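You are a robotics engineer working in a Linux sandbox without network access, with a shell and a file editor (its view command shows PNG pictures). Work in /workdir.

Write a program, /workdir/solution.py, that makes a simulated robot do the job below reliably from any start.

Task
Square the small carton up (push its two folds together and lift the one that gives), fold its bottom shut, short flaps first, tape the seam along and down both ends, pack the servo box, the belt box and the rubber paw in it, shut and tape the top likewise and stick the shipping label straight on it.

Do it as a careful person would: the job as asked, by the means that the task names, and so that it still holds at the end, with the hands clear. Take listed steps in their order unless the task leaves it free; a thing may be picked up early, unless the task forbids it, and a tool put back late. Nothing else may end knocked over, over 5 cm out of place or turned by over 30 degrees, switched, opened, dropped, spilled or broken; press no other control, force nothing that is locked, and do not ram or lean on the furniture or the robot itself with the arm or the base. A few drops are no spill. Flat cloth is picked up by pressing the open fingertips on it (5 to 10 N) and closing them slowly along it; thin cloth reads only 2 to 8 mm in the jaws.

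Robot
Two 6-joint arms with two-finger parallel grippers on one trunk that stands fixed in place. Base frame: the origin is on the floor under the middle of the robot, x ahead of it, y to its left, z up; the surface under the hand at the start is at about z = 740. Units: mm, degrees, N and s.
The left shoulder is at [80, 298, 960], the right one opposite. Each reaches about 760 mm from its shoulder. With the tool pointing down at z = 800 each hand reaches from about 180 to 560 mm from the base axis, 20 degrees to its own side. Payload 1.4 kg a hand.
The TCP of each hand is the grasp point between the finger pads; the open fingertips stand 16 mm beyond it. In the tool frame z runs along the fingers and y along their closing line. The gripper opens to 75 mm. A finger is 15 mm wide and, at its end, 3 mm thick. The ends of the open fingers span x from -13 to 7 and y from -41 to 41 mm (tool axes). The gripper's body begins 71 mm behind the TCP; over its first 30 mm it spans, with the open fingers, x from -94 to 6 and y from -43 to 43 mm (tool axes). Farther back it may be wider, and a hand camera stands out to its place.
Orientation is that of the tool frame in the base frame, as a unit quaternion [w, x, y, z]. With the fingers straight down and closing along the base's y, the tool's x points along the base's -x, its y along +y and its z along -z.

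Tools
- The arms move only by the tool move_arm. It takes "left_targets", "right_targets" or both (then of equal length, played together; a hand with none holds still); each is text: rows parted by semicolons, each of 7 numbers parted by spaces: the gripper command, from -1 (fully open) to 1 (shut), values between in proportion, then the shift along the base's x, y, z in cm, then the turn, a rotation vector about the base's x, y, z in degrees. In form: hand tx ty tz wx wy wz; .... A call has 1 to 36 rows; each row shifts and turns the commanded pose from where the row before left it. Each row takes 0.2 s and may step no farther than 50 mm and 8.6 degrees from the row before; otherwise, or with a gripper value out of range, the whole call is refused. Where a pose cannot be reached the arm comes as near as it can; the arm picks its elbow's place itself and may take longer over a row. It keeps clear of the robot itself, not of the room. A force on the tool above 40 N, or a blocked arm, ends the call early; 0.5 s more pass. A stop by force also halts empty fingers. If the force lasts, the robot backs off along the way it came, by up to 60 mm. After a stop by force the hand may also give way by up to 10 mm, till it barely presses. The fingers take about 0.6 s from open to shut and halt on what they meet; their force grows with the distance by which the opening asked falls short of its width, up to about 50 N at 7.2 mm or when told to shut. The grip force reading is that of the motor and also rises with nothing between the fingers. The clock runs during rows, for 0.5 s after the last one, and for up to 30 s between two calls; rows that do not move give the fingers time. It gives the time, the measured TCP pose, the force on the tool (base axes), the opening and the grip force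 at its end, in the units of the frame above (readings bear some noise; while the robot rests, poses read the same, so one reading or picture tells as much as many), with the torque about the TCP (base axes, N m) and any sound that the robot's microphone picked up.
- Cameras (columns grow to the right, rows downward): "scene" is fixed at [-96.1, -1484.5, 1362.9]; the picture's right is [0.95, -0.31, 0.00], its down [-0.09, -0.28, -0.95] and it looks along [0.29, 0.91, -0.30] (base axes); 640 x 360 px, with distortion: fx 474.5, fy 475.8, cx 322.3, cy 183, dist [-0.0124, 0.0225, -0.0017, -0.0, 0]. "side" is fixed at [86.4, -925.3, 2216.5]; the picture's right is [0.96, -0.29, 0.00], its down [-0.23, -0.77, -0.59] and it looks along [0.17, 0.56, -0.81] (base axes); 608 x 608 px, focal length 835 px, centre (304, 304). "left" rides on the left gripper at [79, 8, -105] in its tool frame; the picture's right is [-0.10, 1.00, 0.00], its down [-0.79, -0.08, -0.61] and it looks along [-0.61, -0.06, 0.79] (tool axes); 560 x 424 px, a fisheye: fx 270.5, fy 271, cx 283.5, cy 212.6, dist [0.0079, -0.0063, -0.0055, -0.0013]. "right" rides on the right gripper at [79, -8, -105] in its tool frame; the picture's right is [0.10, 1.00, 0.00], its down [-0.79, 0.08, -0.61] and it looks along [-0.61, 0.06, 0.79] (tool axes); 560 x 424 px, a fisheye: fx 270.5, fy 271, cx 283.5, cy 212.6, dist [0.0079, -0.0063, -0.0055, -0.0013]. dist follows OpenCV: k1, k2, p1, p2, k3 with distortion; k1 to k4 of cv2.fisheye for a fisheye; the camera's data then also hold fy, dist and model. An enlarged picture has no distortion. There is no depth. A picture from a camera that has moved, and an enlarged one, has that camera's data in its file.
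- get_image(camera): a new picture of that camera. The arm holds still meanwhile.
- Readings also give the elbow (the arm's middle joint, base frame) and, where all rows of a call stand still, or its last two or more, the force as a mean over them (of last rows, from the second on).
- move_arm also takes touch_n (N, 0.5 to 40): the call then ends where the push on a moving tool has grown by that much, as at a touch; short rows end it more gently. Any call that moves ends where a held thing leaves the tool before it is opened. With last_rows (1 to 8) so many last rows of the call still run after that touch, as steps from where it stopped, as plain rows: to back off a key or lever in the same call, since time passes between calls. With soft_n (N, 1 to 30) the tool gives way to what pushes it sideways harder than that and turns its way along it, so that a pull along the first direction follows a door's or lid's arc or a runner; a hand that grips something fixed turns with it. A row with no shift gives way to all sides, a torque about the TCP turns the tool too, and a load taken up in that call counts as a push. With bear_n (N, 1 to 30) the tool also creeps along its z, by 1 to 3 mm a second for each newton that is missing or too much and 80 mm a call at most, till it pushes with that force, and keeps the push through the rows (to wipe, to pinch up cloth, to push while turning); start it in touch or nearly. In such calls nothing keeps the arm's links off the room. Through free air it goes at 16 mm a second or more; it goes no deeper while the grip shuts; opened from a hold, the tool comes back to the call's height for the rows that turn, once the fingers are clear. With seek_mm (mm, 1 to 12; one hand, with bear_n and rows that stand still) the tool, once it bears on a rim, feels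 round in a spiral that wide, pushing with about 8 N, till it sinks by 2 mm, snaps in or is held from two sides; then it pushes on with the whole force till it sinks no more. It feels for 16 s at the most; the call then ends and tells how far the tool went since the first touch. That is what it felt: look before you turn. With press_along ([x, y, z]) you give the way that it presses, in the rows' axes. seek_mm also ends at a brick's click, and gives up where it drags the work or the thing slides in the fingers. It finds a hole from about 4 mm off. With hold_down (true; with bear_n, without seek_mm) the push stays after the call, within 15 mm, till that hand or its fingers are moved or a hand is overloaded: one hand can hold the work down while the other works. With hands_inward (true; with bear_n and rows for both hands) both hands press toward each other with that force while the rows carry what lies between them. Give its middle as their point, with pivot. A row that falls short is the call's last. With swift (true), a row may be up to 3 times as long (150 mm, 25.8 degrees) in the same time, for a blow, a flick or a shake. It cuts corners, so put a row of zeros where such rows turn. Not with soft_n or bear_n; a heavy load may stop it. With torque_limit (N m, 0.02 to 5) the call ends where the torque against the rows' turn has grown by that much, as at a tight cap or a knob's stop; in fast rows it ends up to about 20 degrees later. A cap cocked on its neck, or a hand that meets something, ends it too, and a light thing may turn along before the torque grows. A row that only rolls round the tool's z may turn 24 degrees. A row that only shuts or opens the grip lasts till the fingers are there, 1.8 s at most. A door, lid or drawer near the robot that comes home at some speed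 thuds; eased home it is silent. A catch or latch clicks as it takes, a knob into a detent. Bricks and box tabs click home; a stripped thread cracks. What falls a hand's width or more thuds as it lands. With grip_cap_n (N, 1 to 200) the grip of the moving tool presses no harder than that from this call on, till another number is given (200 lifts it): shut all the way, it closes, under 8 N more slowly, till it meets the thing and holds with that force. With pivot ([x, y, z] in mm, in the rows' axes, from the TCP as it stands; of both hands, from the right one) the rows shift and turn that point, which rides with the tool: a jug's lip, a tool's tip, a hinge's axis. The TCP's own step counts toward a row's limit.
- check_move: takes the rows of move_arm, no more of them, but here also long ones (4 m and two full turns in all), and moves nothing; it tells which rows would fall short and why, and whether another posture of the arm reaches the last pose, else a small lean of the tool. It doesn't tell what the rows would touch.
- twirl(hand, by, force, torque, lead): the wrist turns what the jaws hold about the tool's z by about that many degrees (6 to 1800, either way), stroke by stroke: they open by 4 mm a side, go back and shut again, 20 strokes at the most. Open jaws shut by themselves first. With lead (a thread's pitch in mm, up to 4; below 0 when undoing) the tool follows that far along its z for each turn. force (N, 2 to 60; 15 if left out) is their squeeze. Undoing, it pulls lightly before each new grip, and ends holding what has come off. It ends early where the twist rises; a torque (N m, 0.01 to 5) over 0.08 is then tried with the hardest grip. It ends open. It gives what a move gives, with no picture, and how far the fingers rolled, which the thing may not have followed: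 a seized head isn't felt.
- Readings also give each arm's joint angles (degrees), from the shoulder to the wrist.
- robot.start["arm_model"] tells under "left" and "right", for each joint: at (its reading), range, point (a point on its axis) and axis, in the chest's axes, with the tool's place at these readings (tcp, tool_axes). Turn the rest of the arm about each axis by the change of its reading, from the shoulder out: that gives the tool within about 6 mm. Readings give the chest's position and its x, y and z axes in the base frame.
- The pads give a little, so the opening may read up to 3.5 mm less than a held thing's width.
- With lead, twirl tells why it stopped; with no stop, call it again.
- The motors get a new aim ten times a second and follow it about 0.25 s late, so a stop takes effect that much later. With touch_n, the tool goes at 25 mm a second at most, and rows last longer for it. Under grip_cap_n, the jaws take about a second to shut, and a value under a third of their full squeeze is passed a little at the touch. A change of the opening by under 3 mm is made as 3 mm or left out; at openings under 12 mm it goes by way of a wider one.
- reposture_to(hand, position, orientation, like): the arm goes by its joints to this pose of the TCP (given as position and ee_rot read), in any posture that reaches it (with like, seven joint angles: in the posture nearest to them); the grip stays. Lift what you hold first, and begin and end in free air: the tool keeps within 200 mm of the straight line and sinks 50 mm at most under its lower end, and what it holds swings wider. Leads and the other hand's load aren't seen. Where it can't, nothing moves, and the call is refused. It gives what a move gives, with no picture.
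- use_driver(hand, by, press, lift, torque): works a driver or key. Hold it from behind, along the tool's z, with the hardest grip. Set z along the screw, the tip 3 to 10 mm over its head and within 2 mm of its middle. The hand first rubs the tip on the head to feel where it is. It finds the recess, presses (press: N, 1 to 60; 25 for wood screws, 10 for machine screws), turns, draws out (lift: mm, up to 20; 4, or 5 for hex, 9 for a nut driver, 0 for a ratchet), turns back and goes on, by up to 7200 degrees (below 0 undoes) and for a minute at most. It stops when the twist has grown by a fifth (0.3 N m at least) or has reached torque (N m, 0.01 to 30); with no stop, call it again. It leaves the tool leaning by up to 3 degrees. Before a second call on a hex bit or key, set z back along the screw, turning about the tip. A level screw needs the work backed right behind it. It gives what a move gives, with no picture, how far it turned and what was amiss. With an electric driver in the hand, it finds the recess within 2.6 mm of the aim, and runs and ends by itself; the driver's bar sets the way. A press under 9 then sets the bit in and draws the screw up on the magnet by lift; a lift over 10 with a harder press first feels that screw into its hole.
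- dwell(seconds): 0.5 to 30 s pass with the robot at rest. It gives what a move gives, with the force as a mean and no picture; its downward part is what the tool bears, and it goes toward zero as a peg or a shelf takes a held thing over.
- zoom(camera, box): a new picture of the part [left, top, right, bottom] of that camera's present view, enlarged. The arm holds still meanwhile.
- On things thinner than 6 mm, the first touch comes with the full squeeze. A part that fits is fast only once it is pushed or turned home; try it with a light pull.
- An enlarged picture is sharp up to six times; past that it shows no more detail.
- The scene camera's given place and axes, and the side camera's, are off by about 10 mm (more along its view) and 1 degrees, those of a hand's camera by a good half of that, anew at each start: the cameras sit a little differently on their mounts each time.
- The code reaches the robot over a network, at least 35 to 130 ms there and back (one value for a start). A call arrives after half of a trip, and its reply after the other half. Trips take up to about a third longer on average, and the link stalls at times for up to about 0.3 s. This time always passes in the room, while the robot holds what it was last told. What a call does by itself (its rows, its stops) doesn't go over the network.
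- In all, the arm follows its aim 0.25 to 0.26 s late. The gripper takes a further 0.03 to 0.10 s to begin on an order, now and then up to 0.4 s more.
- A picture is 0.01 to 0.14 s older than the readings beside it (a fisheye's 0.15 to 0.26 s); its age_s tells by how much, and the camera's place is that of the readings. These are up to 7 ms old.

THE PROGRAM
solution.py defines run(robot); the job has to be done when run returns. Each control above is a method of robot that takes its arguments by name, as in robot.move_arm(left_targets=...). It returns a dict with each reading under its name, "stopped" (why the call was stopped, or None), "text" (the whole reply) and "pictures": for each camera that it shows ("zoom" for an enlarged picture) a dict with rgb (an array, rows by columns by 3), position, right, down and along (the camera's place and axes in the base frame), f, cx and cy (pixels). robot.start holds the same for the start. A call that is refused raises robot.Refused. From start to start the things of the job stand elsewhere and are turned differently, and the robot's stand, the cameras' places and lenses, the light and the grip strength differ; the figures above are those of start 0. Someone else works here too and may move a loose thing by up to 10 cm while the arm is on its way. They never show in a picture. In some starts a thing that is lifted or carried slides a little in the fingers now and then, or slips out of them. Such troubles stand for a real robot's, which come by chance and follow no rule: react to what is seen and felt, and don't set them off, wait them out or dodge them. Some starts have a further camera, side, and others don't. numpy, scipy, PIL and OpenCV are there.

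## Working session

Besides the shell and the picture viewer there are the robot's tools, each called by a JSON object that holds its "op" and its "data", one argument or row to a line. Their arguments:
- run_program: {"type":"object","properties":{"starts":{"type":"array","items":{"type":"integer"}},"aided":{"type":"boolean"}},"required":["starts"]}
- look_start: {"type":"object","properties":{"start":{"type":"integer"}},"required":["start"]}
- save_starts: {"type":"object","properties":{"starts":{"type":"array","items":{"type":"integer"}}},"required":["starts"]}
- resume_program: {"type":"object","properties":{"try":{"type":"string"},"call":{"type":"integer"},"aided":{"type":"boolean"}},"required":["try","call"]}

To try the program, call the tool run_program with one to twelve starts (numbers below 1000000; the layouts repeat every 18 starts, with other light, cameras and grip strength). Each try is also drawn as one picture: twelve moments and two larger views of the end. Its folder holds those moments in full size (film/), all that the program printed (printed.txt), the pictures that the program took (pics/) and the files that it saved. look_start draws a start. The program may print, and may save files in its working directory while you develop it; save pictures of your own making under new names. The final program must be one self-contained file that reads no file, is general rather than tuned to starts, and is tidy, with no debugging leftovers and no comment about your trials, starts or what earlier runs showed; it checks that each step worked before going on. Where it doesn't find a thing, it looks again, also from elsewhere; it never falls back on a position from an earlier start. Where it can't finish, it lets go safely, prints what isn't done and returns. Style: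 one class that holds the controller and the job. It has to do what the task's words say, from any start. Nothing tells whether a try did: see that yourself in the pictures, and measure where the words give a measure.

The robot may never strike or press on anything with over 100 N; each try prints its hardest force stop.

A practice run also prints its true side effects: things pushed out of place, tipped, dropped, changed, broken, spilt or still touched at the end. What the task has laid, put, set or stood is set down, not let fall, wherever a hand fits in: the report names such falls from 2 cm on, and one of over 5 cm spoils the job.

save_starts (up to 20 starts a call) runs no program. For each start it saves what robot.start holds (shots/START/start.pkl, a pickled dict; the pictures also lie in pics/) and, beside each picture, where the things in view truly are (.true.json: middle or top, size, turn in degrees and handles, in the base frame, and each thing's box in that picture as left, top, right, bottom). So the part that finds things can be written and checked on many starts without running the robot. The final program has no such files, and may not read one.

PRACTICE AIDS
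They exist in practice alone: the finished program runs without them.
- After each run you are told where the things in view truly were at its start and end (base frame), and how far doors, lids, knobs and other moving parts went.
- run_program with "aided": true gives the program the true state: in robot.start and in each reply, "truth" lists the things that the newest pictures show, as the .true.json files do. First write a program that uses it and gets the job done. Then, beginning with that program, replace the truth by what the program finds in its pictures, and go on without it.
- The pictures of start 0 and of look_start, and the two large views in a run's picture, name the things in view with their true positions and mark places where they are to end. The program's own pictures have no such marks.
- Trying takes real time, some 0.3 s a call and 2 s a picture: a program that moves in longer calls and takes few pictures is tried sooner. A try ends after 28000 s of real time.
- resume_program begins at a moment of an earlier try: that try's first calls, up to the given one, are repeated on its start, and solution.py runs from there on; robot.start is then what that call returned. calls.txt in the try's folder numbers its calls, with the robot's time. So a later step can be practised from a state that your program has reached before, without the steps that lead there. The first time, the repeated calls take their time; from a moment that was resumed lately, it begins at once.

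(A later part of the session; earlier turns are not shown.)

```bash
cd /workdir && sed -n 1,330p src/f_job.py
```

```text
    # ------------------------------------------------------------------------------------- the survey and the plan

    def survey(self):
        """Calibrate the arms, map the table, find the carton and the gun, and choose where to work."""
        self.opening = {hand: SHUT for hand in HANDS}
        self.travel(left=HOME, right=HOME)
        views = []
        for hand in HANDS:
            for q in SURVEY_JOINTS:
                self.travel(**{hand: q})
                views.append(self.picture(hand))
            self.travel(**{hand: HOME})
        self.take_stock(views, self.calibrate(views))
        self.see_gun()
        self.see_carton()

    def take_stock(self, views, points):
        tints = self.table_tints(views)
        self.leaflet = self.find_leaflet(points)
        self.gun = self.gun_guesses(views, 0)[0]
        self.map_table(tints)
        card = looks_card(tints).astype(np.float32) * (self.free_room > 0) * (self.edge_room > 0)
        sheet = grid(np.linspace(-175, 175, 15), np.linspace(-114, 114, 11), 0)
        x, y, yaw = self.climb(lambda places: on_map(card, spread_over(places, sheet)).mean(-1),
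                               vec(450, -120, -90), [70, 110, 60], 15, first=3000)
        views = sorted(views, key=lambda view: unit(view.p - vec(x, y, TABLE)) @ view.R[:, 2])[:6]
        fits = [self.fine_fit(views, carton_shape(FLAT), np.r_[x, y, yaw + half_turn, FLAT.wall, FLAT.flaps],
                              [8, 8, 3] + [0] * 5) for half_turn in (0, 180)]
        x, y, yaw = max(fits, key=lambda fit: fit[1])[0][:3]
        self.carton = FLAT._replace(x=x, y=y, yaw=wrap(yaw + 80) - 80)
        self.floor = TABLE + 90
        places = grid(np.arange(405, 475, 5), np.arange(-120, -30, 5))
        shortfall = np.maximum(175 - on_map(self.free_room, places), 0) + np.maximum(135 - on_map(self.edge_room, places), 0)
        self.bench = places[np.argmin(4 * shortfall + norm(places - (425, -70)))]
        places = grid(np.arange(370, 475, 5), np.arange(-120, -30, 5))
        shortfall = np.maximum(148 - on_map(self.free_room, places), 0) + np.maximum(90 - on_map(self.edge_room, places), 0)
        self.dock = places[np.argmin(4 * shortfall + norm(places - (385, -50)))]

    def sheet_room(self, places):
        """How much room the flat carton has at rows of x, y and yaw, before it meets a thing or tips off the table."""
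        return np.minimum(on_map(self.free_room, spread_over(places, SHEET_RIM)).min(-1), on_map(self.edge_room, places) - 105)

    def sheet_cost(self, places):
        """How badly rows of x, y and yaw suit the flat carton for being squared up."""
        ledge, fold, tube = np.moveaxis(spread_over(places, vec([-70, -122, 0], [-185, -60, 0], [-75, 0, 0])), -2, 0)
        return norm(tube[..., :2] - self.bench - (0, 30)) + 3 * np.abs(places[..., 2] + 78) \
            + 6 * np.maximum(22 - self.sheet_room(places), 0) + 6 * np.maximum(20 - on_map(self.edge_room, ledge), 0) \
            + 2 * np.maximum(70 - on_map(self.free_room, fold), 0) + 2 * np.maximum(295 - ledge[..., 0], 0)

    def sheet_way(self):
        """Rows of x, y and yaw along which the flat carton can slide to where it is squared up."""
        places = grid(self.bench[0] + np.arange(-20, 70, 5), self.bench[1] + np.arange(-110, 20, 5), np.arange(-90, -69, 2))
        start, goal = vec(*self.carton[:3]), places[self.sheet_cost(places).argmin()]
        shares = grid(np.linspace(0, 1, 5), np.arange(-80, 81, 10), np.arange(-80, 81, 10))
        vias = start + shares[:, :1] * (goal - start) + stack(shares[:, 1], shares[:, 2], 0)
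        gone = np.linspace(0, 1, 13)[1:, None]
        ways = np.concatenate([start + gone * (vias - start)[:, None], vias[:, None] + gone * (goal - vias)[:, None]], 1)
        length = norm((vias - start) * (1, 1, 3)) + norm((goal - vias) * (1, 1, 3))
        return ways[np.argmin(length + 3 * np.maximum(18 - self.sheet_room(ways), 0).sum(-1) + norm(shares[:, 1:]) / 10)]

    def parking_place(self):
        """Where the gun can lie clear of the work, turned so that the hand can take it with the grip for taping."""
        places = grid(np.arange(320, 480, 10), np.arange(-600, -400, 10), np.arange(10, 70, 5))
        spheres = spread_over(places, GUN_SPHERES[:, :3] * (1, 1, 0))
        swept = spread_over(self.sheet_way()[::-4], SHEET_RIM).reshape(-1, 3)
        from_sheet = (cdist(spheres.reshape(-1, 3), swept).min(-1).reshape(len(places), -1) - GUN_SPHERES[:, 3]).min(-1)
        from_things = (on_map(self.free_room, spheres) - GUN_SPHERES[:, 3]).min(-1)
        margins = [(from_sheet - 50) / 30, (from_things - 15) / 20, (on_map(self.edge_room, spheres[:, 3]) - 45) / 20]
        for held in (TAPE_GRIP, gun_grip(*CARRY_GRIPS[0])):
            for grip in np.moveaxis(spread_over(places, local(held, ZERO) + vec(ZERO, 110 * Z)), 1, 0):
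                margins.append((inverse('right', Pose(grip, spin(Z, places[:, 2]) @ held.R.T))[1] - 4) / 6)
        return np.r_[places[np.argmax(np.min(margins, 0) + 0.02 * np.minimum(margins, 3).sum(0))], 0]

    # ----------------------------------------------------------------------------------------------- going on safely

    def withdraw(self, *hands, back=35, up=45):
        """Draw hands back along their fingers, and then up."""
        poses = {hand: self.pose(hand) for hand in hands}
        self.lag.update({hand: np.zeros(6) for hand in hands})
        self.drive(15, gain=0, **{hand: [Aim(at(pose, 0, 0, 16 - back) + height * Z, pose.R) for height in (8, up)]
                                  for hand, pose in poses.items()})

    def release(self, hand):
        self.carries(hand, ())
        self.busy[hand], self.opening[hand] = False, min(self.width(hand) + 16, OPEN)
        self.play({hand: [self.read_pose(hand)]}, rest=1, grip_cap_n=200)
        if self.room(hand, self.joints(hand))[[0, -1]].min() < 0:
            self.withdraw(hand, up=70)

    def let_go(self):
        """After trouble: free the hands. What one of them carries is laid down, or else kept in it."""
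        for hand in sorted(HANDS, key=lambda hand: hand in self.held):
            for _ in range(3):
                try:
                    self.held[hand][1]() if hand in self.held else self.release(hand)
                    break
                except (RuntimeError, self.robot.Refused) as trouble:
                    print(f'while letting go: {trouble}')

    def insist(self, done, act, look=None, tries=3):
        """Act and look again until the work is done."""
        for _ in range(tries):
            if done():
                return
            try:
                act()
            except (RuntimeError, self.robot.Refused) as trouble:
                print(f'{trouble}; looking again')
                self.let_go()
                if self.held:
                    raise
            (look or self.see_carton)()
        if not done():
            raise RuntimeError(f'{tries} tries did not do it')

    # ------------------------------------------------------------------------------------------------ the tape gun

    def gun_aim(self, held, pose, point=GUN_CENTRE, force=ZERO, borne=1.0, gives=ZERO):
        """The aim that holds the gun turned as the pose, with its `point` at the pose's place, and bears its weight."""
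        weight = borne * GUN_WEIGHT * Z
        return Aim(pose.p, pose.R @ held.R.T, at(held, *point), force + weight,
                   np.cross(pose.R @ (GUN_CENTRE - point), weight) / 1000, gives)

    def gun_at(self, held, place, height, borne=1.0):
        frame, grip = gun_frame(*place), local(held, ZERO)
        return self.gun_aim(held, Pose(at(frame, *grip) + height * Z, frame.R), grip, borne=borne)

    def take_gun(self, held, way_back):
        """Grip the gun's handle, after a last look from close by."""
        expected = self.gun
        self.opening['right'] = 62
        self.travel(right=self.gun_at(held, self.gun, 110, 0))
        if not self.fit_gun([self.picture('right')], [self.gun]) or norm(self.gun - expected) > 20:
            raise RuntimeError('the tape gun is no longer where it was')
        self.settle(turn_gain=0.7, right=self.gun_at(held, self.gun, 42, 0))
        self.settle(step=10, right=self.gun_at(held, self.gun, 0, 0))
        if abs(self.grip('right', SHUT) - (34 if self.gun[3] % 180 else 22)) > 5:
            raise RuntimeError('the tape gun is not in the jaws')
        self.carries('right', np.c_[at(held, *GUN_SPHERES[:, :3].T), GUN_SPHERES[:, 3]],
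                     lambda: self.bring_gun_back(held, way_back))

    def lay_gun(self, held, place):
        """Lower the gun, which is held over its place, till the table bears it, and let go of it."""
        self.drive(7, gain=0, right=[self.gun_at(held, place, 4), self.gun_at(held, place, 0, 0)])
        self.carries('right', ())
        self.gun = np.r_[place[:3], 90 * round(place[3] / 90)]
        self.grip('right', 66)
        self.withdraw('right', back=55, up=60)

    def bring_gun_back(self, held, via):
        """Come down with the gun over a place, and carry it low from there to where it lay."""
        self.travel(right=self.gun_at(held, via, 120))
        self.settle(3, turn_gain=0.7, right=self.gun_at(held, via, 70))
        self.drive(gain=0.7, right=[self.gun_at(held, place, 25) for place in (via, self.gun)])
        self.lay_gun(held, self.gun)

    def drag_gun(self):
        """Draw the gun nearer under the fingertips, pressed on its roll."""
        hub = at(gun_frame(*self.gun), *HUB)
        start = hub + (hub[2] - TABLE - 5) * Z
        shift, outward = (HOIST[:3] - start) * (X + Y), unit((start - SHOULDER['right']) * (X + Y))
        R = axes(mix(-Z, outward, 30), -outward)
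        self.opening['right'] = 30
        self.travel(right=Aim(start + 80 * Z, R))
        self.settle(3, right=Aim(start + 20 * Z, R))
        self.drive(7, gain=0, right=[Aim(start + share * shift, R, force=7 * np.sign(share) * unit(shift) - 12 * Z)
                                     for share in (0, 0.05, 0.3, 0.6, 0.9)])
        self.withdraw('right', back=0, up=80)
        self.gun = self.gun + np.r_[0.8 * shift[:2], 0, 0]

    def shift_gun(self, place):
        """Carry the gun, just clear of the table, toward a place as far as the best grip allows."""
        roll = self.gun[3]
        goal = RIGHTING if roll else place

        def course():
            rows = np.linspace(self.gun, np.r_[goal[:2], self.gun[2] + wrap(goal[2] - self.gun[2]), roll], 9)
            return np.vstack([rows, np.linspace(rows[-1], np.r_[rows[-1, :3], ROLL_ON[roll]], 5)[1:]])

        def reach(held):
            margins = [[margin_of('right', self.gun_at(held, row, height)) for height in (0, 70)] for row in course()]
            count = np.cumprod(np.min(margins, 1) > 3).sum()
            return count if count == len(margins) else min(count, 9)
        held = max((gun_grip(*grip, roll) for grip in CARRY_GRIPS), key=reach)
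        count = reach(held)
        if count < 2:
            return self.drag_gun()
        self.take_gun(held, self.gun)
        rows, carton = course()[:count], carton_box(self.carton)
        self.gun_home = self.gun if self.gun_home is None else self.gun_home
        height = 18
        if min(box_gap(carton, at(gun_frame(*row), *GUN_SPHERES[:, :3].T), GUN_SPHERES[:, 3]) for row in rows[1:]) < 0:
            height += 2 * carton.half[2]
            self.travel(left=HOME)
        self.drive(8, gain=0, right=[self.gun_at(held, self.gun, 4), *[self.gun_at(held, row, height) for row in rows]])
        self.lay_gun(held, rows[-1])

    def move_gun(self, place, within):
        def is_there():
            return norm(self.gun[:2] - place[:2]) < within and np.abs(wrap(self.gun - place)[2:]).max() < within / 3
        self.insist(is_there, lambda: self.shift_gun(place), self.see_gun, tries=10)

    def park_gun(self):
        self.park = self.parking_place() if self.park is None else self.park
        self.move_gun(self.park, 18)

    def return_gun(self):
        self.move_gun(self.park if self.gun_home is None else self.gun_home, 24)

    # -------------------------------------------------------------------------------------------- the flat carton

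    def drag_sheet(self):
        """Slide the flat carton, or turn it by up to 60 degrees, under the fingertips of both hands."""
        start, way_there = vec(*self.carton[:3]), self.sheet_way()
        places = np.vstack([start, way_there[np.abs(way_there[:, 2] - start[2]) < 60][::-2][::-1]])
        half_way = (start[2] + places[-1, 2]) / 2

        def aim(hand, place, height):
            frame = on_table(place[0], place[1], place[2] - half_way)
            return Aim(at(frame, 0, -SIDE[hand] * 100, height), frame.R @ axes(mix(-Z, X, 25), -X))

        def dragging(hand):
            aims = [aim(hand, place, 8) for place in places]
            pulls = unit(np.diff([step.p for step in aims], axis=0))
            return [step._replace(force=3.6 * pull - 5 * Z, gives=Z) for step, pull in zip(aims, [ZERO, *pulls])]
        self.opening = {hand: OPEN for hand in HANDS}
        self.travel(**{hand: aim(hand, start, 100) for hand in HANDS})
        self.settle(3, turn_gain=0.7, **{hand: aim(hand, start, 26) for hand in HANDS})
        self.drive(7, 3, gain=0.7, **{hand: dragging(hand) for hand in HANDS})
        self.settle(5, 7, **{hand: dragging(hand)[-1] for hand in HANDS})
        self.withdraw(*HANDS, back=0, up=90)
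        self.carton = self.carton._replace(x=places[-1, 0], y=places[-1, 1], yaw=places[-1, 2])

    def lay_out(self):
        allowances = iter((35, 35, 45, 60, 80, 110, 150))

        def lies_well():
            return self.sheet_cost(vec(*self.carton[:3])) < self.sheet_cost(self.sheet_way()[-1]) + next(allowances)
        self.insist(lies_well, self.drag_sheet, tries=6)

    def open_sheet(self, ledge_height):
        """Hold the lower sheet by the strip that the upper one leaves free, push the other fold in and lift it over."""
        carton = self.carton
        front = on_table(*at(carton_frame(carton), -WIDTH / 2 * cosd(carton.wall), 0, 0)[:2], carton.yaw)
        holding, lifting = front.R @ axes(vec(0.24, 0.53, -1), -X), front.R @ axes(mix(-Z, -X, 30), -Y)
        low_finger, low = TIP - 39 * np.sign(lifting[2, 1]) * Y, min(ledge_height - 6, 1)

        def lift(x, z, force=ZERO):
            return Aim(at(front, x, -25, z), lifting, low_finger, front.R @ force)

        def swing(first, last, push):
            radii = {angle: np.interp(angle, (10, 60), (150, 138)) for angle in np.linspace(first, last, 2 + abs(last - first) // 5)}
            self.drive(gain=0, right=[lift(108 + radius * cosd(angle), radius * sind(angle) - 3 * cosd(angle),
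                                           vec(-push * max(0, 1 - angle / 60), 0, cosd(angle)))
                                      for angle, radius in radii.items()])

        def expect(wall):
            x, y, _ = at(front, WIDTH / 2 * cosd(wall), 0, 0)
            self.carton = carton._replace(x=x, y=y, wall=wall)
        self.opening = {'left': SHUT, 'right': OPEN}
        self.travel(left=Aim(at(front, 5, -150, 100), holding), right=lift(280, 100))
        self.settle(1.5, left=Aim(at(front, 5, -140, ledge_height + 3), holding), right=lift(276, 6))
        for y in np.linspace(-136, -113, 7):
            self.drive(gain=0.8, left=Aim(at(front, 5, y, ledge_height), holding, gives=front.R[:, 1]))
        self.drive(4, gain=0, left=Aim(at(front, 5, -113, 3), holding, force=way(front, 0, 1, -8)))
        self.drive(4, gain=0, right=[lift(274, low), lift(258, low, -3 * X)])
        swing(2, 35, 3)
        expect(35)
        if self.fit_carton([self.picture('left')], search=False) > SURE and self.carton.wall > 24:
            swing(35, 155, 2)
            self.wait(3)
            swing(155, 65, 0)
            expect(88)
        else:
            swing(35, 2, 0)
            expect(FLAT.wall)
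        self.drive(15, gain=0, left=[Aim(at(front, 5, y, z), holding) for y, z in ((-116, 16), (-140, 45), (-150, 110))],
                   right=[lift(250, z) for z in ((115, 125, 140) if self.carton.wall > 45 else (20, 60, 110))])

    def square_up(self):
        heights = iter((7, 9.5, 4.5, 7, 2, 11))
        self.insist(lambda: self.carton.wall > 84, lambda: self.open_sheet(next(heights)), tries=6)

    # ----------------------------------------------------------------------------------------- handling the carton

    def clasp(self, course, swing, outcome):
        """Squeeze the carton's end walls between one pad of each hand, and take that line through rows of x, y, z and yaw."""
        def aims(x, y, z, yaw, gap=0, squeeze=0):
            frame, result = Pose(vec(x, y, z), spin(Z, yaw)), {}
            for hand in HANDS:
                inward = way(frame, -SIDE[hand], 0, 0)
                R = frame.R @ spin(X, 10 if hand == 'left' else swing) @ axes(mix(-Z, -SIDE[hand] * X, 32), -Y)
                result[hand] = Aim(frame.p - (LENGTH / 2 + CARD + gap) * inward, R,
                                   TIP - OPEN / 2 * np.sign(R[:, 1] @ inward) * Y, squeeze * (inward + 0.14 * Z),
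                                   gives=inward * bool(squeeze))
            return result
        box = carton_box(self.carton)
        above = vec(0, 0, max(55, box.p[2] + box.half[2] + 15 - course[0][2]), 0)
        self.opening = {hand: OPEN for hand in HANDS}
        self.travel(**aims(*course[0] + above, 20))
        self.drive(gain=0.7, **aims(*course[0], 15))
        self.drive(**aims(*course[0], 6))
        self.drive(5, **aims(*course[0], 0, 5))
        self.carton = outcome
        for row in course[1:]:
            self.drive(**aims(*row, 0, 5))
        self.lag = {hand: lag / 3 for hand, lag in self.lag.items()}
        self.drive(gain=0.7, **aims(*course[-1], 16))
        self.drive(20, gain=0, **aims(*course[-1] + above, 25))

    def shift_carton(self, start, goal):
        """Clasp the carton along the line at x, y, z and yaw, and carry it just clear of the table to x, y and yaw."""
        change = np.insert(goal, 2, start[2]) - start
        self.clasp([start + share * change + (0, 0, lift, 0)
                    for share, lift in ((0, 0), (0, 9), (0.35, 9), (0.7, 9), (1, 9), (1, 0))],
                   30, Carton(*goal, *self.carton[3:]))

    def swing_tube(self):
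        """Turn the lying tube on the bench, so that the right hand has room to reach into it."""
        carton = self.carton
        line = at(carton_frame(carton), (WIDTH / 2 - 17) * cosd(carton.wall), 0, WIDTH * sind(carton.wall) - 10)
        self.shift_carton(np.r_[line, carton.yaw], np.r_[self.bench + (-5, 5), -48])

    def carry(self, lean, course):
        """Pinch the short flap at +x and take the carton through rows of x, y, yaw, roll and lift, to stand at the last."""
        carton, shear = self.carton, spin(Z, self.carton.wall - 90)
        reach = 74 if carton.lying else 62
        point = (LENGTH + CARD) / 2 * X + shear @ vec(-reach * sind(carton.flaps[1]), -22, HINGES[1] + reach)
```

```bash
cd /workdir && sed -n 331,760p src/f_job.py
```

```text
        def aim(x, y, yaw, roll, lift, back=0, lean=lean):
            height = middle_height(carton) * cosd(roll) + (WIDTH / 2 + CARD) * sind(roll)
            body = Pose(vec(x, y, TABLE + height + lift), spin(Z, yaw) @ spin(X, roll))
            return Aim(at(body, *point), body.R @ shear @ axes(mix(-Z, -Y, lean), -Y), back * Z)
        start = (*carton[:3], 90 * carton.lying)
        self.opening['right'] = 40
        self.travel(right=aim(*start, 70 * carton.lying, 55))
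        self.settle(turn_gain=0.7, right=aim(*start, 0, 45))
        self.settle(3, 12, right=aim(*start, 0))
        pinched = 1.2 < self.grip('right', SHUT) < 6
        if pinched:
            start = course[-1][:4]
            self.carton = Carton(*start[:3], *carton[3:5], False, carton.shut)
            self.drive(gain=0, right=[aim(*row) for row in course])
            self.drive(5, gain=0, right=aim(*start, 1))
        self.grip('right', 30)
        self.drive(15, gain=0, right=aim(*start, 1, 55, min(lean, 5) if pinched else lean))

    def stand_up(self):
        """Roll the lying carton up, so that the end to be worked on is on top."""
        def roll():
            start, goal = vec(*self.carton[:3]), np.r_[self.bench - (8, 12), PACK_YAW if self.carton.shut else -150]
            self.carry(32, [(*start + share * (goal - start), angle, lift)
                            for share, angle, lift in ((0.06, 75, 10), (0.45, 45, 22), (0.75, 20, 22), (1, 0, 16))])
        self.insist(lambda: not self.carton.lying, lambda: self.swing_tube() if self.carton.yaw < -60 else roll(), tries=5)

    def turn_to(self, place, yaw, within):
        """Bring the standing carton to a place and a heading: by a short flap while that stands up, else clasped."""
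        def turn():
            start, goal = vec(*self.carton[:3]), np.r_[place, yaw - (self.carton.wall - 90) / 2]
            if self.carton.flaps[1] < 20:
                self.carry(-15, [(*start + share * (goal - start), 0, 10) for share in (0, 0.25, 0.5, 0.75, 1)])
            else:
                self.shift_carton(np.insert(start, 2, TABLE + top_of(self.carton) - 22), goal)

        def is_there():
            return norm(place - self.carton[:2]) < 3.5 * within and abs(yaw - yaw_of(square_frame(self.carton))) < within
        self.insist(is_there, turn)

    def tip_over(self):
        """Tip the carton on to a long wall, sliding it back on its edge to make room."""
        self.turn_to(self.bench, WORK_YAW - 6, 6)
        frame, height = square_frame(self.carton), top_of(self.carton)
        slides = grid(np.arange(-20, 51, 10), np.arange(-200, -129, 10), 0)
        far_end = grid(np.linspace(-115, 115, 7), (130 + height, 155 + height), 0)
        room = on_map(self.free_room, at(frame, *np.moveaxis(slides[:, None] + far_end, -1, 0))).min(-1)
        off_table = np.maximum(15 - on_map(self.edge_room, at(frame, *(slides + (-60, 77, 0)).T)), 0)
        too_near = np.maximum(240 - at(frame, *(slides + (-113, 8, 0)).T)[:, 0], 0)
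        slide = slides[np.argmin(np.maximum(20 - room, 0) + off_table + 3 * too_near + norm(slides + 150 * Y) / 8)]
        x, y, _ = at(frame, *slide + (77 + middle_height(self.carton)) * Y)
        self.clasp([np.r_[at(frame, *vec(0, 77, up) + share * slide + spin(X, -angle) @ vec(0, -134, height - 17)), yaw_of(frame)]
                    for angle, share, up in ((0, 0, 0), (10, 0, 0), (15, 0.5, 0), (21, 1, 0), (30, 1, -3), (42, 1, -3),
                                             (55, 1, -3), (70, 1, -3), (82, 1, 0), (90, 1, 0))],
                   42, Carton(x, y, yaw_of(frame), 180 - self.carton.wall, np.zeros(4), True, True))

    # ----------------------------------------------------------------------------------------------------- folding

    def flap_aims(self, flaps, angles, radii=56, pushes=0, sinks=2, ups=0):
        """Aims for the shut fingertips of both hands on opposite flaps; they push inward, or outward if pushes < 0."""
        aims, frame = {}, square_frame(self.carton)
        for hand, (flap, angle, radius, push, sink, up) in zip(HANDS, np.broadcast(flaps, angles, radii, pushes, sinks, ups)):
            hinge = crease(self.carton, flap)
            inward = hinge.R[:, 0]
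            if flaps == SHORT:
                side, lean = frame.R[:, 1], np.interp(angle, (0, 100), (15, 6))
                out, aside = np.interp(angle, (0, 80, 120, 150, 175), (11, 16, 11, 2, -7)), 1.3 * lean - 42
            else:
                side, lean, aside = frame.R[:, 0], 35 if hand == 'left' else -10, 0
                out = np.interp(angle, (-10, 0, 80), (0, 0, 12) if hand == 'left' else (8, 20, 30))
            normal = mix(inward, -Z, angle)
            point = hinge.p + radius * mix(Z, inward, angle) - sink * normal + aside * side + (1 + up) * Z
            R = jaw_axes(np.tan(np.radians(out)) * inward + np.tan(np.radians(lean)) * side - Z, inward, -side)
            aims[hand] = Aim(point, R, force=push * normal)
        return aims

    def bend(self, flaps, angles, radii, pushes, sinks=2):
        """Push two flaps to angles, and harder while a hand falls short."""
        aims = self.flap_aims(flaps, angles, radii, pushes, sinks)
        for _ in range(3):
            if max(miss @ unit(aims[hand].force) for hand, miss in self.drive(**aims).items()) < 5:
                return

    def leave_flaps(self, flaps, angles, radii, rest):
        """Let flaps spring back through the angles, take the hands away, and expect the flaps to rest at `rest`."""
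        for angle in angles:
            self.lag = {hand: lag / 2 for hand, lag in self.lag.items()}
            self.drive(gain=0, **self.flap_aims(flaps, angle, radii, sinks=12))
        self.drive(15, gain=0, **self.flap_aims(flaps, angles[-1], radii, sinks=25, ups=100 - np.array(radii)))
        folds = self.carton.flaps.copy()
        folds[list(flaps)] = rest
        self.carton = self.carton._replace(flaps=folds)

    def spread(self):
        """Bend the long flaps outward, so that the short ones pass between them."""
        self.opening = {hand: SHUT for hand in HANDS}
        self.travel(**self.flap_aims(LONG, 26, 46, sinks=-5, ups=55))
        for angle, push in ((26, 0), (5, 0), (-10, -5), (-20, -6.5), (-28, -6.5)):
            self.bend(LONG, angle, 46, push, -5)
        self.drive(gain=0, **self.flap_aims(LONG, 8, 46, sinks=-5))
        self.drive(15, gain=0, **self.flap_aims(LONG, 8, 46, sinks=-5, ups=60))
        self.carton = self.carton._replace(flaps=np.r_[self.carton.flaps[:2], -5, -5])

    def fold(self, flaps, which):
        """Fold one of two opposite flaps down.

        The carton is too light to stay put meanwhile, so the other hand backs it up: low on the other flap
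        while that is still stiff, else on the wall below it.
        """
        def pair(folding, backing):
            return np.roll([folding, backing], which)
        now, other = self.carton.flaps[np.roll(flaps, which)]
        brace, low = (12, 32) if other < 15 else (0, -12)
        radii, start, push = pair(62, low), pair(now - 22, 0), CREASE_MOMENTS[flaps[which]] / 62
        self.opening = {hand: SHUT for hand in HANDS}
        self.travel(**self.flap_aims(flaps, start, radii, sinks=pair(2, 26), ups=pair(50, 100 - low)))
        self.drive(gain=0.7, **self.flap_aims(flaps, start, radii, sinks=pair(2, 20)))
        self.bend(flaps, pair(now, 0), radii, 1)
        for angle in np.linspace(now, 87, 2 + int(80 - now) // 14)[1:]:
            self.bend(flaps, pair(angle, brace * min(1, 1.6 * cosd(angle))), radii, pair(push, push * cosd(angle)))
        self.wait(3)
        self.leave_flaps(flaps, [pair(angle, 0) for angle in (65, 42)], radii, pair(48, other))

    def overfold(self):
        """Fold both short flaps far into the carton, so that they spring back no farther than to level."""
        start = self.carton.flaps[:2].min()
        self.opening = {hand: SHUT for hand in HANDS}
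        self.travel(**self.flap_aims(SHORT, start - 18, 48, ups=50))
        self.drive(gain=0.7, **self.flap_aims(SHORT, start - 18, 48))
        for angle in [*np.linspace(start + 8, 150, 7), 162, 172]:
            self.bend(SHORT, angle, 48, np.interp(angle - start, (0, 40), (1, 6)) * np.interp(angle, (90, 120), (0.9, 0.7)))
        self.wait(3)
        self.leave_flaps(SHORT, (150, 130, 110, 85, 60), 48, 98)

    def fold_pair(self, flaps):
        for which, flap in enumerate(flaps):
            self.insist(lambda: self.carton.flaps[flap] > 36, lambda: self.fold(flaps, which))

    def fold_short_flaps(self):
        self.spread()
        self.fold_pair(SHORT)
        self.insist(lambda: self.carton.flaps[:2].min() > 88, self.overfold)

    def fold_long_flaps(self):
        self.turn_to(self.bench, TAPE_YAW - 3, 5)
        self.fold_pair(LONG)

    # ------------------------------------------------------------------------------------------------------ taping

    def press_shut(self):
        """Press both long flaps down with the left hand's two fingertips, and keep them so."""
        frame, top = square_frame(self.carton), top_of(self.carton)
        R = jaw_axes(way(frame, 0.7, 0, -1), frame.R[:, 1], -frame.R[:, 0])
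        self.opening['left'] = OPEN
        self.travel(left=Aim(at(frame, -40, 0, top + 80), R))
        self.settle(left=Aim(at(frame, -40, 0, top + 62), R))
        for height, force, opening in ((47, 0, OPEN), (30, 6, OPEN), (15, 10, 60), (5, 13, 38), (1, 15, 30)):
            self.opening['left'] = opening
            self.drive(gain=0.4, left=Aim(at(frame, -40, 0, top + height), R, force=-force * Z))
        self.carton = self.carton._replace(flaps=np.full(4, 90.0))

    def holding_aim(self, height, force=0):
        frame = square_frame(self.carton)
        return Aim(at(frame, -60, 55, top_of(self.carton) + height),
                   jaw_axes(way(frame, 0.45, -0.8, -1), frame.R[:, 1], -frame.R[:, 0]), force=-force * Z)

    def hold_flap(self):
        """Hold the carton by pressing the left hand on a flap, clear of the seam."""
        self.opening['left'] = SHUT
        self.drive(15, gain=0, left=self.holding_aim(25))
        for height, force in ((10, 0), (1, 8), (1, 14)):
            self.drive(gain=0.4, left=self.holding_aim(height, force))

    def run_tape(self, held):
        """Roll the tape up the near end wall, along the seam and down the far wall, and cut it."""
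        frame, top = square_frame(self.carton), top_of(self.carton)

        def aim(x, z, lean, press=0, facing=0, drag=0):
            normal = frame.R @ mix(X, Z, facing)
            pose = Pose(at(frame, x, 0, top + z), frame.R @ spin(-Y, lean) @ stack(-Z, X, -Y))
            return self.gun_aim(held, pose, ROLLER, drag * frame.R @ mix(Z, -X, facing) - press * normal, 1, normal * bool(press))

        def roll(*where, step=5, gain=0.5, **how):
            self.drive(step, 4, gain, gain, right=aim(*where, **how))

        def stick(*where, **how):
            for press in (3, 5, 6, 7):
                roll(*where, press, **how)
                if 'rip' in self.heard:
                    break
            return press + 1
        self.travel(right=aim(165, 10, -5))
        held = self.gun_in_hand(held)
        for x, gain in ((145, 0.7), (135, 0.5), (130, 0.3)):
            roll(x, -30, -5, step=10, gain=gain)
        free = self.lag['right'][:3].copy()
        press = stick(120, -30, -5)
        if 'rip' not in self.heard:
            raise RuntimeError('the tape does not take hold')
        for z in (-21, -14):
            roll(118, z, -5, press, drag=1.5)
        roll(118, -7, -5, 2, gain=0)
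        self.lag['right'][:3] = free
        roll(114, 12, -5, gain=0, drag=1)
        roll(96, 12, -5, gain=0.3, facing=90, drag=1)
        roll(94, 7, -5, 9, 90, 1)
        roll(75, 7, -5, 9, 90, 2)
        self.withdraw('left', back=0, up=24)
        self.hold_flap()
        for x, lean in ((50, 8), (22, 20), (-8, 32), (-40, 42), (-70, 50), (-90, 52), (-100, 52)):
            roll(x, 7, lean, 9, 90, 2, step=8)
        self.lag['right'][:3] = free
        roll(-104, 11, 52, gain=0)
        roll(-130, 11, 52, gain=0.3, facing=90, drag=1)
        for x, z in ((-132, -15), (-128, -17)):
            roll(x, z, 52, gain=0.3, facing=180, drag=1)
        press = stick(-122, -18, 52, facing=180, drag=1)
        for z in (-33, -53):
            roll(-122, z, 52, press, 180, 2)
        for lean in range(47, 20, -5):
            roll(-122, -53, lean, 3, 180)
            if 'snap' in self.heard:
                break
        roll(-142, -50, lean, step=10, gain=0)
        self.withdraw('left', up=60)
        self.travel(left=HOME)
        roll(-150, 45, lean, step=12, gain=0)

    def tape(self):
        def once():
            self.park_gun()
            self.turn_to(self.bench, TAPE_YAW, 8)
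            self.press_shut()
            self.see_carton()
            self.take_gun(TAPE_GRIP, HOIST)
            self.drive(15, gain=0, right=[self.gun_at(TAPE_GRIP, *stage) for stage in
                                          ((self.gun, 5), (self.gun, 20), (HOIST, 20), (HOIST, 120))])
            self.run_tape(TAPE_GRIP)
            self.bring_gun_back(TAPE_GRIP, HOIST)
        self.sealed = False
        self.insist(lambda: self.sealed, once, lambda: (self.see_gun(), self.see_tape()), tries=4)

    # ----------------------------------------------------------------------------------------------------- packing

    def item_aim(self, frame, berth, height, tilt=0):
        """The aim that holds a thing `height` above where it would lie in this frame."""
        return Aim(at(frame, berth.offset, 0, 24 + height),
                   frame.R @ spin(X, tilt) @ spin(Y, berth.lean) @ axes(-Z, X), ZERO)

    def berth_way(self, berth):
        """Aims that lead from above the carton down between its flaps to a berth."""
        frame = square_frame(self.carton)
        return [self.item_aim(Pose(at(frame, berth.x, share * berth.y, BOARD - TABLE), frame.R), berth, height, share * berth.tilt)
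                for height, share in ((200, 0.3), (128, 0.4), (78, 0.7), (38, 1), (0, 1))]

    def take_item(self, thing):
        """Grip a thing across its width, after a last look from close by. Returns the frame in which it lay."""
        berth, expected = BERTHS[thing.name], self.sights[thing.name]

        def turned_like(yaw):
            sight = self.sights[thing.name]
            return Pose(sight.p, spin(Z, yaw + (thing is not PAW) * wrap(yaw_of(sight) - yaw, 180)))

        def margin(frame):
            return min(margin_of('left', self.item_aim(frame, berth, height)) for height in (0, 110))
        frame = max(map(turned_like, range(0, 360, 20)), key=margin)
        self.opening['left'] = thing.size[1] + 26
        self.travel(left=self.item_aim(frame, berth, 110))
        self.settle(4, turn_gain=0.7, left=self.item_aim(frame, berth, 90))
        if not self.spot(self.picture('left'), thing, BOARD, expected.p, 25):
            raise RuntimeError(f'the {thing.name} is no longer where it was')
        frame = turned_like(yaw_of(frame))
        self.settle(turn_gain=0.7, left=self.item_aim(frame, berth, 42))
        self.settle(step=10, left=self.item_aim(frame, berth, 0))
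        if np.abs(self.grip('left', SHUT, grip_cap_n=22) + 1.5 - vec(*thing.size[1:])).min() > 6:
            raise RuntimeError(f'the {thing.name} is not in the jaws')
        spheres = local(self.item_aim(frame, berth, 0), at(frame, vec(-1, 0, 1) * (expected.size[0] / 2 - 20), 0, 16))
        self.carries('left', np.c_[spheres, np.full(3, 28)],
                     lambda: self.set_down([self.item_aim(frame, berth, height) for height in (110, 40, 0)]))
        self.drive(12, gain=0, left=[self.item_aim(frame, berth, height) for height in (10, 110)])

    def set_down(self, aims):
        """Lower what the left hand holds through these aims, let go of it at the last, and come up the same way."""
        self.travel(left=aims[0])
        self.settle(3, turn_gain=0.7, left=aims[0])
        for aim in aims[1:-1]:
            self.drive(gain=0.7, left=aim)
        self.drive(8, gain=0, left=aims[-1])
        self.carries('left', ())
        self.grip('left', self.width('left') + 13, grip_cap_n=200)
        self.drive(gain=0, left=aims[-2::-1])

    def is_packed(self, thing):
        return (np.abs(local(square_frame(self.carton), self.sights[thing.name].p)[:2]) < (LENGTH / 2, WIDTH / 2)).all()

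    def pack(self, thing):
        def put_in():
            berth, frame = BERTHS[thing.name], square_frame(self.carton)
            self.take_item(thing)
            self.set_down(self.berth_way(berth))
            self.sights[thing.name] = Sight(at(frame, berth.x, berth.y, 0), frame.R, thing.size)

        def look():
            self.see_thing(thing, BOARD, [vec(390, 250), vec(*self.carton[:2]), vec(420, 120), vec(430, 360), vec(340, 200)])
        self.travel(right=HOME)
        look()
        self.insist(lambda: self.is_packed(thing), put_in, look, tries=5)

    def pack_all(self):
        for thing in (SERVO, BELT, PAW):
            self.pack(thing)
            self.see_carton()

    # --------------------------------------------------------------------------------------------------- the label

    def label_aim(self, frame, x, z, pitch=30):
        return Aim(at(frame, x, 0, z), frame.R @ axes(mix(X, -Z, pitch), Y) @ spin(Y, self.slant))

    def label_place(self):
        frame = square_frame(self.carton)
        return Pose(at(frame, 0, LABEL_Y, top_of(self.carton)), frame.R)

    def choose_slant(self, frame):
        """Choose how slantwise to take the label, so that the arm keeps off its limits and off the carton."""
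        merits = {}
        for self.slant in range(-35, 21, 5):
            aims = [self.label_aim(frame, x, z) for x, z in ((-133, 95), (-75, 0), (-43, 0))]
            q, margins = zip(*[inverse('left', Pose(aim.p - aim.R @ TIP, aim.R)) for aim in aims])
            room = box_gap(carton_box(self.carton), *self.spheres('left', np.array(q))).min()
            merits[self.slant] = min(*margins, 10) + min(room, 30) / 2 - abs(self.slant) / 8
        self.slant = max(merits, key=merits.get)

    def take_label(self):
        """Pinch the end of the label that stands out over the feeder, and peel the label off."""
        frame = self.sights[LABEL.name]
        self.opening['left'] = 30
        self.choose_slant(frame)
        self.travel(left=self.label_aim(frame, -110, 85, 35))
        self.settle(3, turn_gain=0.7, left=self.label_aim(frame, -95, 25))
        frame = self.label_on_feeder(frame)
        if frame is None:
            raise RuntimeError('the label is no longer where it was')
        self.settle(1.5, turn_gain=0.7, left=self.label_aim(frame, -75, 0))
        self.settle(1.5, 8, 0.7, left=self.label_aim(frame, -43, 0))
        self.grip('left', SHUT)
        self.drive(6, gain=0, left=[self.label_aim(frame, x, z) for x, z in ((-47, 14), (-93, 45), (-133, 95))])
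        if self.label_on_feeder(frame):
            raise RuntimeError('the label has stayed on the feeder')
        hanging = at(frame, *vec([25, -18, -12], [25, 18, -12], [62, -18, -46], [62, 18, -46]).T)
        self.carries('left', np.c_[local(self.label_aim(frame, 0, 0), hanging) + TIP, np.full(4, 26)], self.lay_label)

    def lay_label(self):
        """Lay the label down from its hanging end on, press it on with the right hand, and rub it down."""
        place = self.label_place()
        R = axes(way(place, -0.3, 0.45, -1), -place.R[:, 0])

        def finger(x, y, z, force=0):
            return Aim(at(place, x, y, z), R, force=-force * Z)
        self.opening['right'] = SHUT
        self.travel(left=self.label_aim(place, -17, 105), right=finger(100, -20, 75))
        self.settle(1.5, turn_gain=0.8, left=self.label_aim(place, -17, 85))
        self.drive(8, turn_gain=0.5, left=self.label_aim(place, -17, 70))
        for angle in (36, 28, 18, 10, 4):
            self.drive(6, gain=0.4, left=self.label_aim(place, 57 - 99.5 * cosd(angle), 99.5 * sind(angle), min(30, 20 + angle / 2)))
        for x, z, force in ((25, 25, 0), (18, 8, 0), (18, 0, 6)):
            self.drive(gain=0.4 * (force == 0), right=finger(x, 0, z, force))
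        self.carries('left', ())
        self.sights[LABEL.name] = Sight(*place, LABEL.size)
        self.grip('left', 11)
        self.drive(6, gain=0, left=[self.label_aim(place, x, z, 22) for x, z in ((-62, 12), (-92, 37), (-110, 90))])
        self.travel(left=self.holding_aim(60))
        self.hold_flap()
        self.drive(12, gain=0, right=[finger(x, y, 0, 5) for x, y in
                                      ((-50, 0), (50, 0), (50, 27), (-50, 27), (-50, -27), (50, -27))])
        self.withdraw(*HANDS, back=0, up=70)

    def stick_label(self):
        def is_on():
            return norm(self.sights[LABEL.name].p - self.label_place().p) < 45

        def stick():
            self.turn_to(self.bench, WORK_YAW - 6, 6)
            self.take_label()
            self.lay_label()

        def look():
            self.see_carton()
            place = self.label_place().p
            if not (is_on() and any(self.spot(self.look('left', place, bearing, 75, 300), LABEL, place[2], place, 80)
                                    for bearing in (130, 200, 70))):
                self.see_thing(LABEL, FEEDER, places)
        places = [vec(560, 240), vec(600, 320), vec(540, 160)]
        self.see_thing(LABEL, FEEDER, places)
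        self.see_thing(LABEL, FEEDER, places)
        self.insist(is_on, stick, look, tries=4)
        skew = wrap(yaw_of(self.sights[LABEL.name]) - yaw_of(self.label_place()), 180)
        if abs(skew) > 6:
            raise RuntimeError(f'it sticks {abs(skew):.0f} degrees askew')

    # ----------------------------------------------------------------------------------------------------- the job

    def steps(self):
        def shut(end):
            return [(f'turn the carton to shut its {end}', lambda: self.turn_to(self.bench, WORK_YAW, 6)),
                    (f'fold the short flaps of the {end}', self.fold_short_flaps),
                    (f'fold the long flaps of the {end}', self.fold_long_flaps),
                    (f'tape the {end}', self.tape)]
        return [('survey the table', self.survey), ('lay the tape gun ready', self.park_gun),
                ('lay the flat carton out', self.lay_out), ('square the carton up', self.square_up),
                ('stand it on its top', self.stand_up), *shut('bottom'),
                ('tip the carton over', lambda: self.insist(lambda: self.carton.lying, self.tip_over)),
                ('stand it on its bottom', self.stand_up), ('turn it for packing', lambda: self.turn_to(self.dock, PACK_YAW, 5)),
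                ('pack the servo box, the belt box and the rubber paw', self.pack_all), *shut('top'),
                ('put the tape gun back', self.return_gun), ('stick the label on', self.stick_label)]

    def work(self):
        steps = self.steps()
        for number, (name, step) in enumerate(steps):
            try:
                step()
            except (RuntimeError, self.robot.Refused) as trouble:
                print(f'Could not {name}: {trouble}. Not done: {"; ".join(name for name, _ in steps[number:])}.')
                self.let_go()
                return
        print('The carton is packed, taped and labelled.')


def run(robot):
    Packer(robot).work()
```

```bash
cd /workdir && cat mk.py && cat devx.py && cat x5.py && cat t25.py && cat off.py && cat s.py
```

```text
"""mk.py [final] [to=N] [from=RUN:STEP] [x=extra.py] [key=value] : builds solution.py"""
import sys,glob,base64,zlib,pickle,os
src=''.join(open(f).read() for f in sorted(glob.glob('/workdir/src/*.py')))
if 'final' not in sys.argv:
    O=dict(a.split('=',1) for a in sys.argv[1:] if '=' in a); O={k:int(v) if v.isdigit() else v for k,v in O.items()}
    if 'from' in O:
        r,k=O['from'].split(':'); run=glob.glob(f'/workdir/runs/{r}*')[0]; b=open(f'{run}/state_{k}.pk','rb').read(); O['state']=base64.b64encode(zlib.compress(b)).decode()
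        print('resume',os.path.basename(run),'call',pickle.loads(b)['_n'],'t',pickle.loads(b)['reading']['time'])
    src+=f'\n\nOPT = {O!r}\n'+open('/workdir/dev.py').read()+open('/workdir/devx.py').read()+(open('/workdir/'+O['x']).read() if 'x' in O else '')
    src+='''
def run(robot):
    d = Dev(robot)
    try: d.work()
    finally: d.index = getattr(d, 'end', 0); d.save('end'); note('end call', d.robot.n, 't', d.reading['time'], 'cpu', round(time.process_time()))
'''
open('/workdir/solution.py','w').write(src); compile(src,'solution.py','exec')
def true_numbers(T, c):
    """the carton's numbers from truth, for the posture that c claims"""
    t = T['small carton']; g = lambda k: T[k]['now'] if k in T else np.nan
    a = next((v for v in (g('left wall'), g('right wall'), 180 - g('back wall')) if not np.isnan(v)), 90); F = on_table(*t['centre'][:2], t['yaw'])
    if not c.shut: p = at(F, 76 * cosd(a), 0 if c.lying else 76.75 * sind(a), 0); fl = [g(f'{w} bottom flap') for w in ('left', 'right', 'front', 'back')]
    else: a = 180 - a; p = at(F, -76 * cosd(a), 0 if c.lying else -76.75 * sind(a), 0); fl = [g(f'{w} top flap') for w in ('left', 'right', 'back', 'front')]
    return np.r_[p[:2], t['yaw'], a, fl]
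def fmt(a): return ' '.join(f'{x:.0f}' for x in a)
class Dev(Base):
    def calibrate(s, views):
        points = super().calibrate(views); dump('survey.pk', dict(errors=s.errors, points=points, poses=[(v.n, v.p, v.R) for v in views])); return points
    def take_stock(s, *a):
        super().take_stock(*a); note('bench', s.bench, 'gun', s.gun, 'carton', fmt(s.carton[:3]))
    def fit_carton(s, views, *a, **k):
        before = s.carton; t = time.process_time(); score = super().fit_carton(views, *a, **k); n = carton_numbers(s.carton)
        dump('fits.pk', dict(views=[v.n for v in views], before=before, after=s.carton, score=score, truth=dict(s.robot.truth), tag=s.robot.tag, wood=s.wood))
        tr = f' true {fmt(true_numbers(s.robot.truth, s.carton))} z {s.robot.truth["small carton"]["centre"][2]:.0f}' if 'small carton' in s.robot.truth else ''
        note(s.robot.n, f'  carton {score:.2f} guess {fmt(carton_numbers(before))} fit {fmt(n)}{tr} {time.process_time() - t:.1f}s'); return score
    def fit_gun(s, views, *a):
        ok = super().fit_gun(views, *a); t = s.robot.truth.get('red tape gun'); note(s.robot.n, '  gun', ok, fmt(s.gun), t and (t['centre'], t['yaw'], t['tilt'])); return ok
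    def gun_in_hand(s, held):
        h = super().gun_in_hand(held); note(s.robot.n, '  in hand', h.p - held.p, rotvec(h.R @ held.R.T), h is held); return h
    def drive(s, *a, **k):
        try: m = super().drive(*a, **k)
        except BaseException as e:
            with open('moves.txt', 'a') as f: print(s.robot.n, 'FAILED', e, file=f)
            raise
        with open('moves.txt', 'a') as f:
            fr = sys._getframe(1); fr = fr.f_back if fr.f_code.co_name in ('settle', 'roll', 'swing') else fr
            print(s.robot.n, fr.f_code.co_name, *[f"| {h[0]} at {fmt(at(s.pose(h), *(k[h][-1] if isinstance(k[h], list) else k[h]).tip))} miss {fmt(m[h])} lag {fmt(s.lag[h])} F {fmt(s.reading[h + '_wrist_force'])} w {s.width(h):.1f}" for h in m], s.heard, file=f)
        return m
    def steps(s):
        def shown(i, name, step):
            def go():
                try: step()
                finally:
                    if OPT.get('shots', 1): s.shot(f's{s.index}')
            return go
        return [(n, shown(i, n, f)) for i, (n, f) in enumerate(super().steps())]
import sys
_Dev = Dev
class Dev(_Dev):
    def spot(s, view, thing, base, near, within):
        ok = super().spot(view, thing, base, near, within); t = s.robot.truth.get(thing.name.replace('label', 'shipping label')); g = s.sights.get(thing.name)
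        note(s.robot.n, '  spot', thing.name, ok, ok and f'{fmt(g.p)} {yaw_of(g):.1f} {g.size}', t and (t['centre'], t['yaw'], t['tilt'])); return ok
    def see_tape(s):
        super().see_tape(); note(s.robot.n, '  tape seen', s.carton.taped, s.sealed)
    def let_go(s):
        note(s.robot.n, '  TROUBLE', str(sys.exc_info()[1])[:150], [f.name for f in traceback.extract_tb(sys.exc_info()[2]) if f.name not in ('go', 'drive', 'play', '<lambda>', 'insist')][-3:]); super().let_go()
class Dev(Dev):
    def see_gun(s):
        if not s.dropping: return super().see_gun()
        s.robot.tag = 'gun'
        def fresh(): return [t for t in s.robot.fresh if t['name'] == 'red tape gun']
        V = [s.look('right', at(gun_frame(*s.gun), 0, 0, 30), 180, 72, 330)]; t = fresh()
        if s.lost or not t:
            for y in (-560, -340, -120):
                s.look('right', vec(430, y, TABLE), 180, 70, 400); t = fresh() or t
        if not t:
            s.look('left', vec(330, 50, TABLE), 130, 70, 400); t = fresh()
        if not t: raise SystemError('gun gone')
        t = t[0]; roll = 0 if t['tilt'] < 40 else -180 if t['tilt'] > 140 else -90 if t['centre'][2] > 798 else 90
        s.gun = vec(*t['centre'][:2], t['yaw'], roll)
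        if s.lost or roll:
            V = [s.look('right', at(gun_frame(*s.gun), 0, 0, 30), b, 72, 330) for b in (180, 100, -110)]
        if s.lost: note('LANDED', t['centre'], t['yaw'], t['tilt'], t['foot_top_z']); s.shot('landed', target=vec(*t['centre']), w=80)
        s.lost = False
        s.fit_gun(V, [30, 30, 15])
    dropping = lost = False
    def drag_gun(s): note(s.robot.n, 'drag'); super().drag_gun()
    def lay_gun(s, held, place): note(s.robot.n, 'lay', fmt(place)); super().lay_gun(held, place)
    def drop(s, inbound, f):
        note('== drop', inbound, f, s.robot.n)
        frame, top = square_frame(s.carton), top_of(s.carton)
        def aim(x, z, lean): return s.gun_aim(TAPE_GRIP, Pose(at(frame, x, 0, top + z), frame.R @ spin(-Y, lean) @ stack(-Z, X, -Y)), ROLLER)
        s.travel(left=HOME)
        s.take_gun(TAPE_GRIP, HOIST)
        s.drive(15, gain=0, right=[s.gun_at(TAPE_GRIP, *stage) for stage in ((s.gun, 5), (s.gun, 20), (HOIST, 20), (HOIST, 120))])
        goal = aim(165, 10, -5)
        if inbound:
            s.travel(right=goal); s.drive(gain=0, right=[aim(165, 60, -5), aim(0, 60, 30), aim(-150, 45, 25)]); goal = s.gun_at(TAPE_GRIP, HOIST, 120)
        s.lag['right'] = np.zeros(6)
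        path = s.route('right', inverse('right', s.command('right', goal))[0]); k = max(2, int(f * len(path)))
        s.follow('right', path[:k]); note('dropped at', fmt(s.pose('right').p), 'of', len(path), 'max', fmt(forward('right', path)[0].p.max(0)))
        s.carries('right', ()); s.grip('right', OPEN); s.busy['right'] = False; s.wait(1); s.lost = True
    def steps(s):
        L = super().steps()
        def drops():
            s.turn_to(s.bench, TAPE_YAW, 8); s.dropping = True
            rng = np.random.default_rng(int(abs(s.robot.start['right_position'][1] * 100)))
            for i in range(6):
                try: s.drop(i % 2, rng.uniform(0.15, 1))
                except RuntimeError: s.let_go(); s.lost = True
                s.see_gun(); s.park_gun(); s.see_carton()
        return L[:8] + [('drops', drops)]
exec(open('off.py').read())
def best_by_roll(B,V):
    out=[]
    for roll in ROLL_ON:
        L=[]
        for g in B.gun_guesses(V,roll):
            e,f=B.gun_evidence(V,g); L.append((e,roll,f[:3]))
        out.append(max(L,key=lambda l:l[0]))
    return sorted(out,key=lambda l:-l[0])
for a in sys.argv[1:]:
    r,ns=a.split(':'); B=blank(); B.wood=loadall(rundir(r)+'/state_1.pk')[0]['wood']; A=load_views(r,rgb=False)
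    for group in ns.split('/'):
        V=[v for v in A if v.n in list(map(int,group.split(',')))]
        for v in V:
            if not hasattr(v,'rgb'): v.rgb=cv2.imread(v.file)[:,:,::-1].copy(); v.clear=cv2.imdecode(v.clear,0); v.tint=tint_of(v.rgb)
        t=truths(V).get('red tape gun'); t0=time.process_time()
        print(r,group,t and (fmt(t['centre'][:2]),t['yaw'],t['tilt']),' | '.join(f'{l[1]}: {l[0]:.0f} {fmt(l[2]) if i<2 else ""}' for i,l in enumerate(best_by_roll(B,V))),'%.1fs'%(time.process_time()-t0),flush=True)
"""offline helpers: exec(open('off.py').read())"""
import glob,pickle,json,time,sys,os
SRC=''.join(open(f).read() for f in sorted(glob.glob('/workdir/src/*.py'))); OPT={'dry':1}
exec(compile(SRC,'src','exec')); exec(open('/workdir/dev.py').read()); exec(open('/workdir/devx.py').read())
from mont import mont
def loadall(f):
    L=[]
    with open(f,'rb') as h:
        while True:
            try: L.append(dec(pickle.load(h)))
            except EOFError: return L
def rundir(r): return sorted(glob.glob(f'/workdir/runs/{r}*'))[-1]
def load_views(r,rgb=True):
    d=rundir(r); out=[]; cal={}
    if os.path.exists(d+'/survey.pk'): cal={n:(p,R) for n,p,R in loadall(d+'/survey.pk')[0]['poses']}
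    for o in loadall(d+'/views.pk'):
        v=SimpleNamespace(**o['view']); v.n=o['n']; v.edges={}; v.tag=o['tag']; v.guess=o['carton']; v.truth={t['name'].replace('small carton ',''):t for t in o['truth']}; v.run=os.path.basename(d)
        v.file=d+'/pics/'+PICS(d)[len(out)]
        if rgb: v.rgb=cv2.imread(v.file)[:,:,::-1].copy(); v.clear=cv2.imdecode(v.clear,0); v.tint=tint_of(v.rgb)
        if v.n in cal: v.p,v.R=cal[v.n]
        out.append(v)
    return out
_P={}
def PICS(d):
    if d not in _P: _P[d]=sorted((f for f in os.listdir(d+'/pics') if f.endswith(('left.png','right.png')) and not f.startswith('000')),key=lambda f:int(f.split('_')[0]))
    return _P[d]
def truths(views):
    T={}
    for v in views: T.update(v.truth)
    return T
def masked(v):
    im=v.rgb[:,:,::-1].copy(); cv2.drawContours(im,cv2.findContours(v.clear,cv2.RETR_LIST,cv2.CHAIN_APPROX_SIMPLE)[0],-1,(255,0,255),1); return im
def draw(v,solids,im=None,c=(0,255,0),k=2):
    if im is None: im=cv2.resize(v.rgb[:,:,::-1],None,fx=k,fy=k,interpolation=cv2.INTER_CUBIC)
    parts,places,_=outline(solids); P=spots(solids,parts,places); P=P[unhidden(solids,P,v.p)]
    for u in project(v,P): cv2.circle(im,tuple(np.round((u+0.5)*k-0.5).astype(int).tolist()),1,c,-1)
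    return im
def crop(v,im,solids,k=2,m=40):
    u=project(v,solids.centres)*k; c=(u.min(0)+u.max(0))/2; w=np.ptp(u,axis=0).max()/2+m*k
    return cv2.getRectSubPix(im,(int(2*w),int(2*w)),(float(c[0]),float(c[1])))
def blank():
    P=Packer.__new__(Packer); P.random=np.random.default_rng(0); P.wood={}; P.last_seen=None; return P
"""s.py RUN : one summary per start"""
exec(open('/workdir/off.py').read())
for d in sorted(glob.glob(f'/workdir/runs/{sys.argv[1]}*')):
    N=open(d+'/notes.txt').read().split('\n') if os.path.exists(d+'/notes.txt') else []
    print('==',os.path.basename(d),[l for l in N if l.startswith('end call')], 'tapes',[l.split()[-1][0] for l in N if 'tape seen' in l])
    for l in N:
        if 'TROUBLE' in l: print('   ',l[:190])
    P=open(d+'/printed.txt').read().strip().split('\n'); print('   ',P[-1][:130])
    if os.path.exists(d+'/calls.pk'):
        L=[(c['n'],c['tag'][:10],re.findall(r'the (\w)\w+ (\w+) leant on [^,]*, up to (\d+)',c['reply'].get('text',''))) for c in loadall(d+'/calls.pk')]; L=[f"{n}:{t}:{''.join(m[0][0]+m[0][1][:2]+m[0][2])}" for n,t,m in L if m]
        if L: print('    leant',*L[:8],len(L))
```

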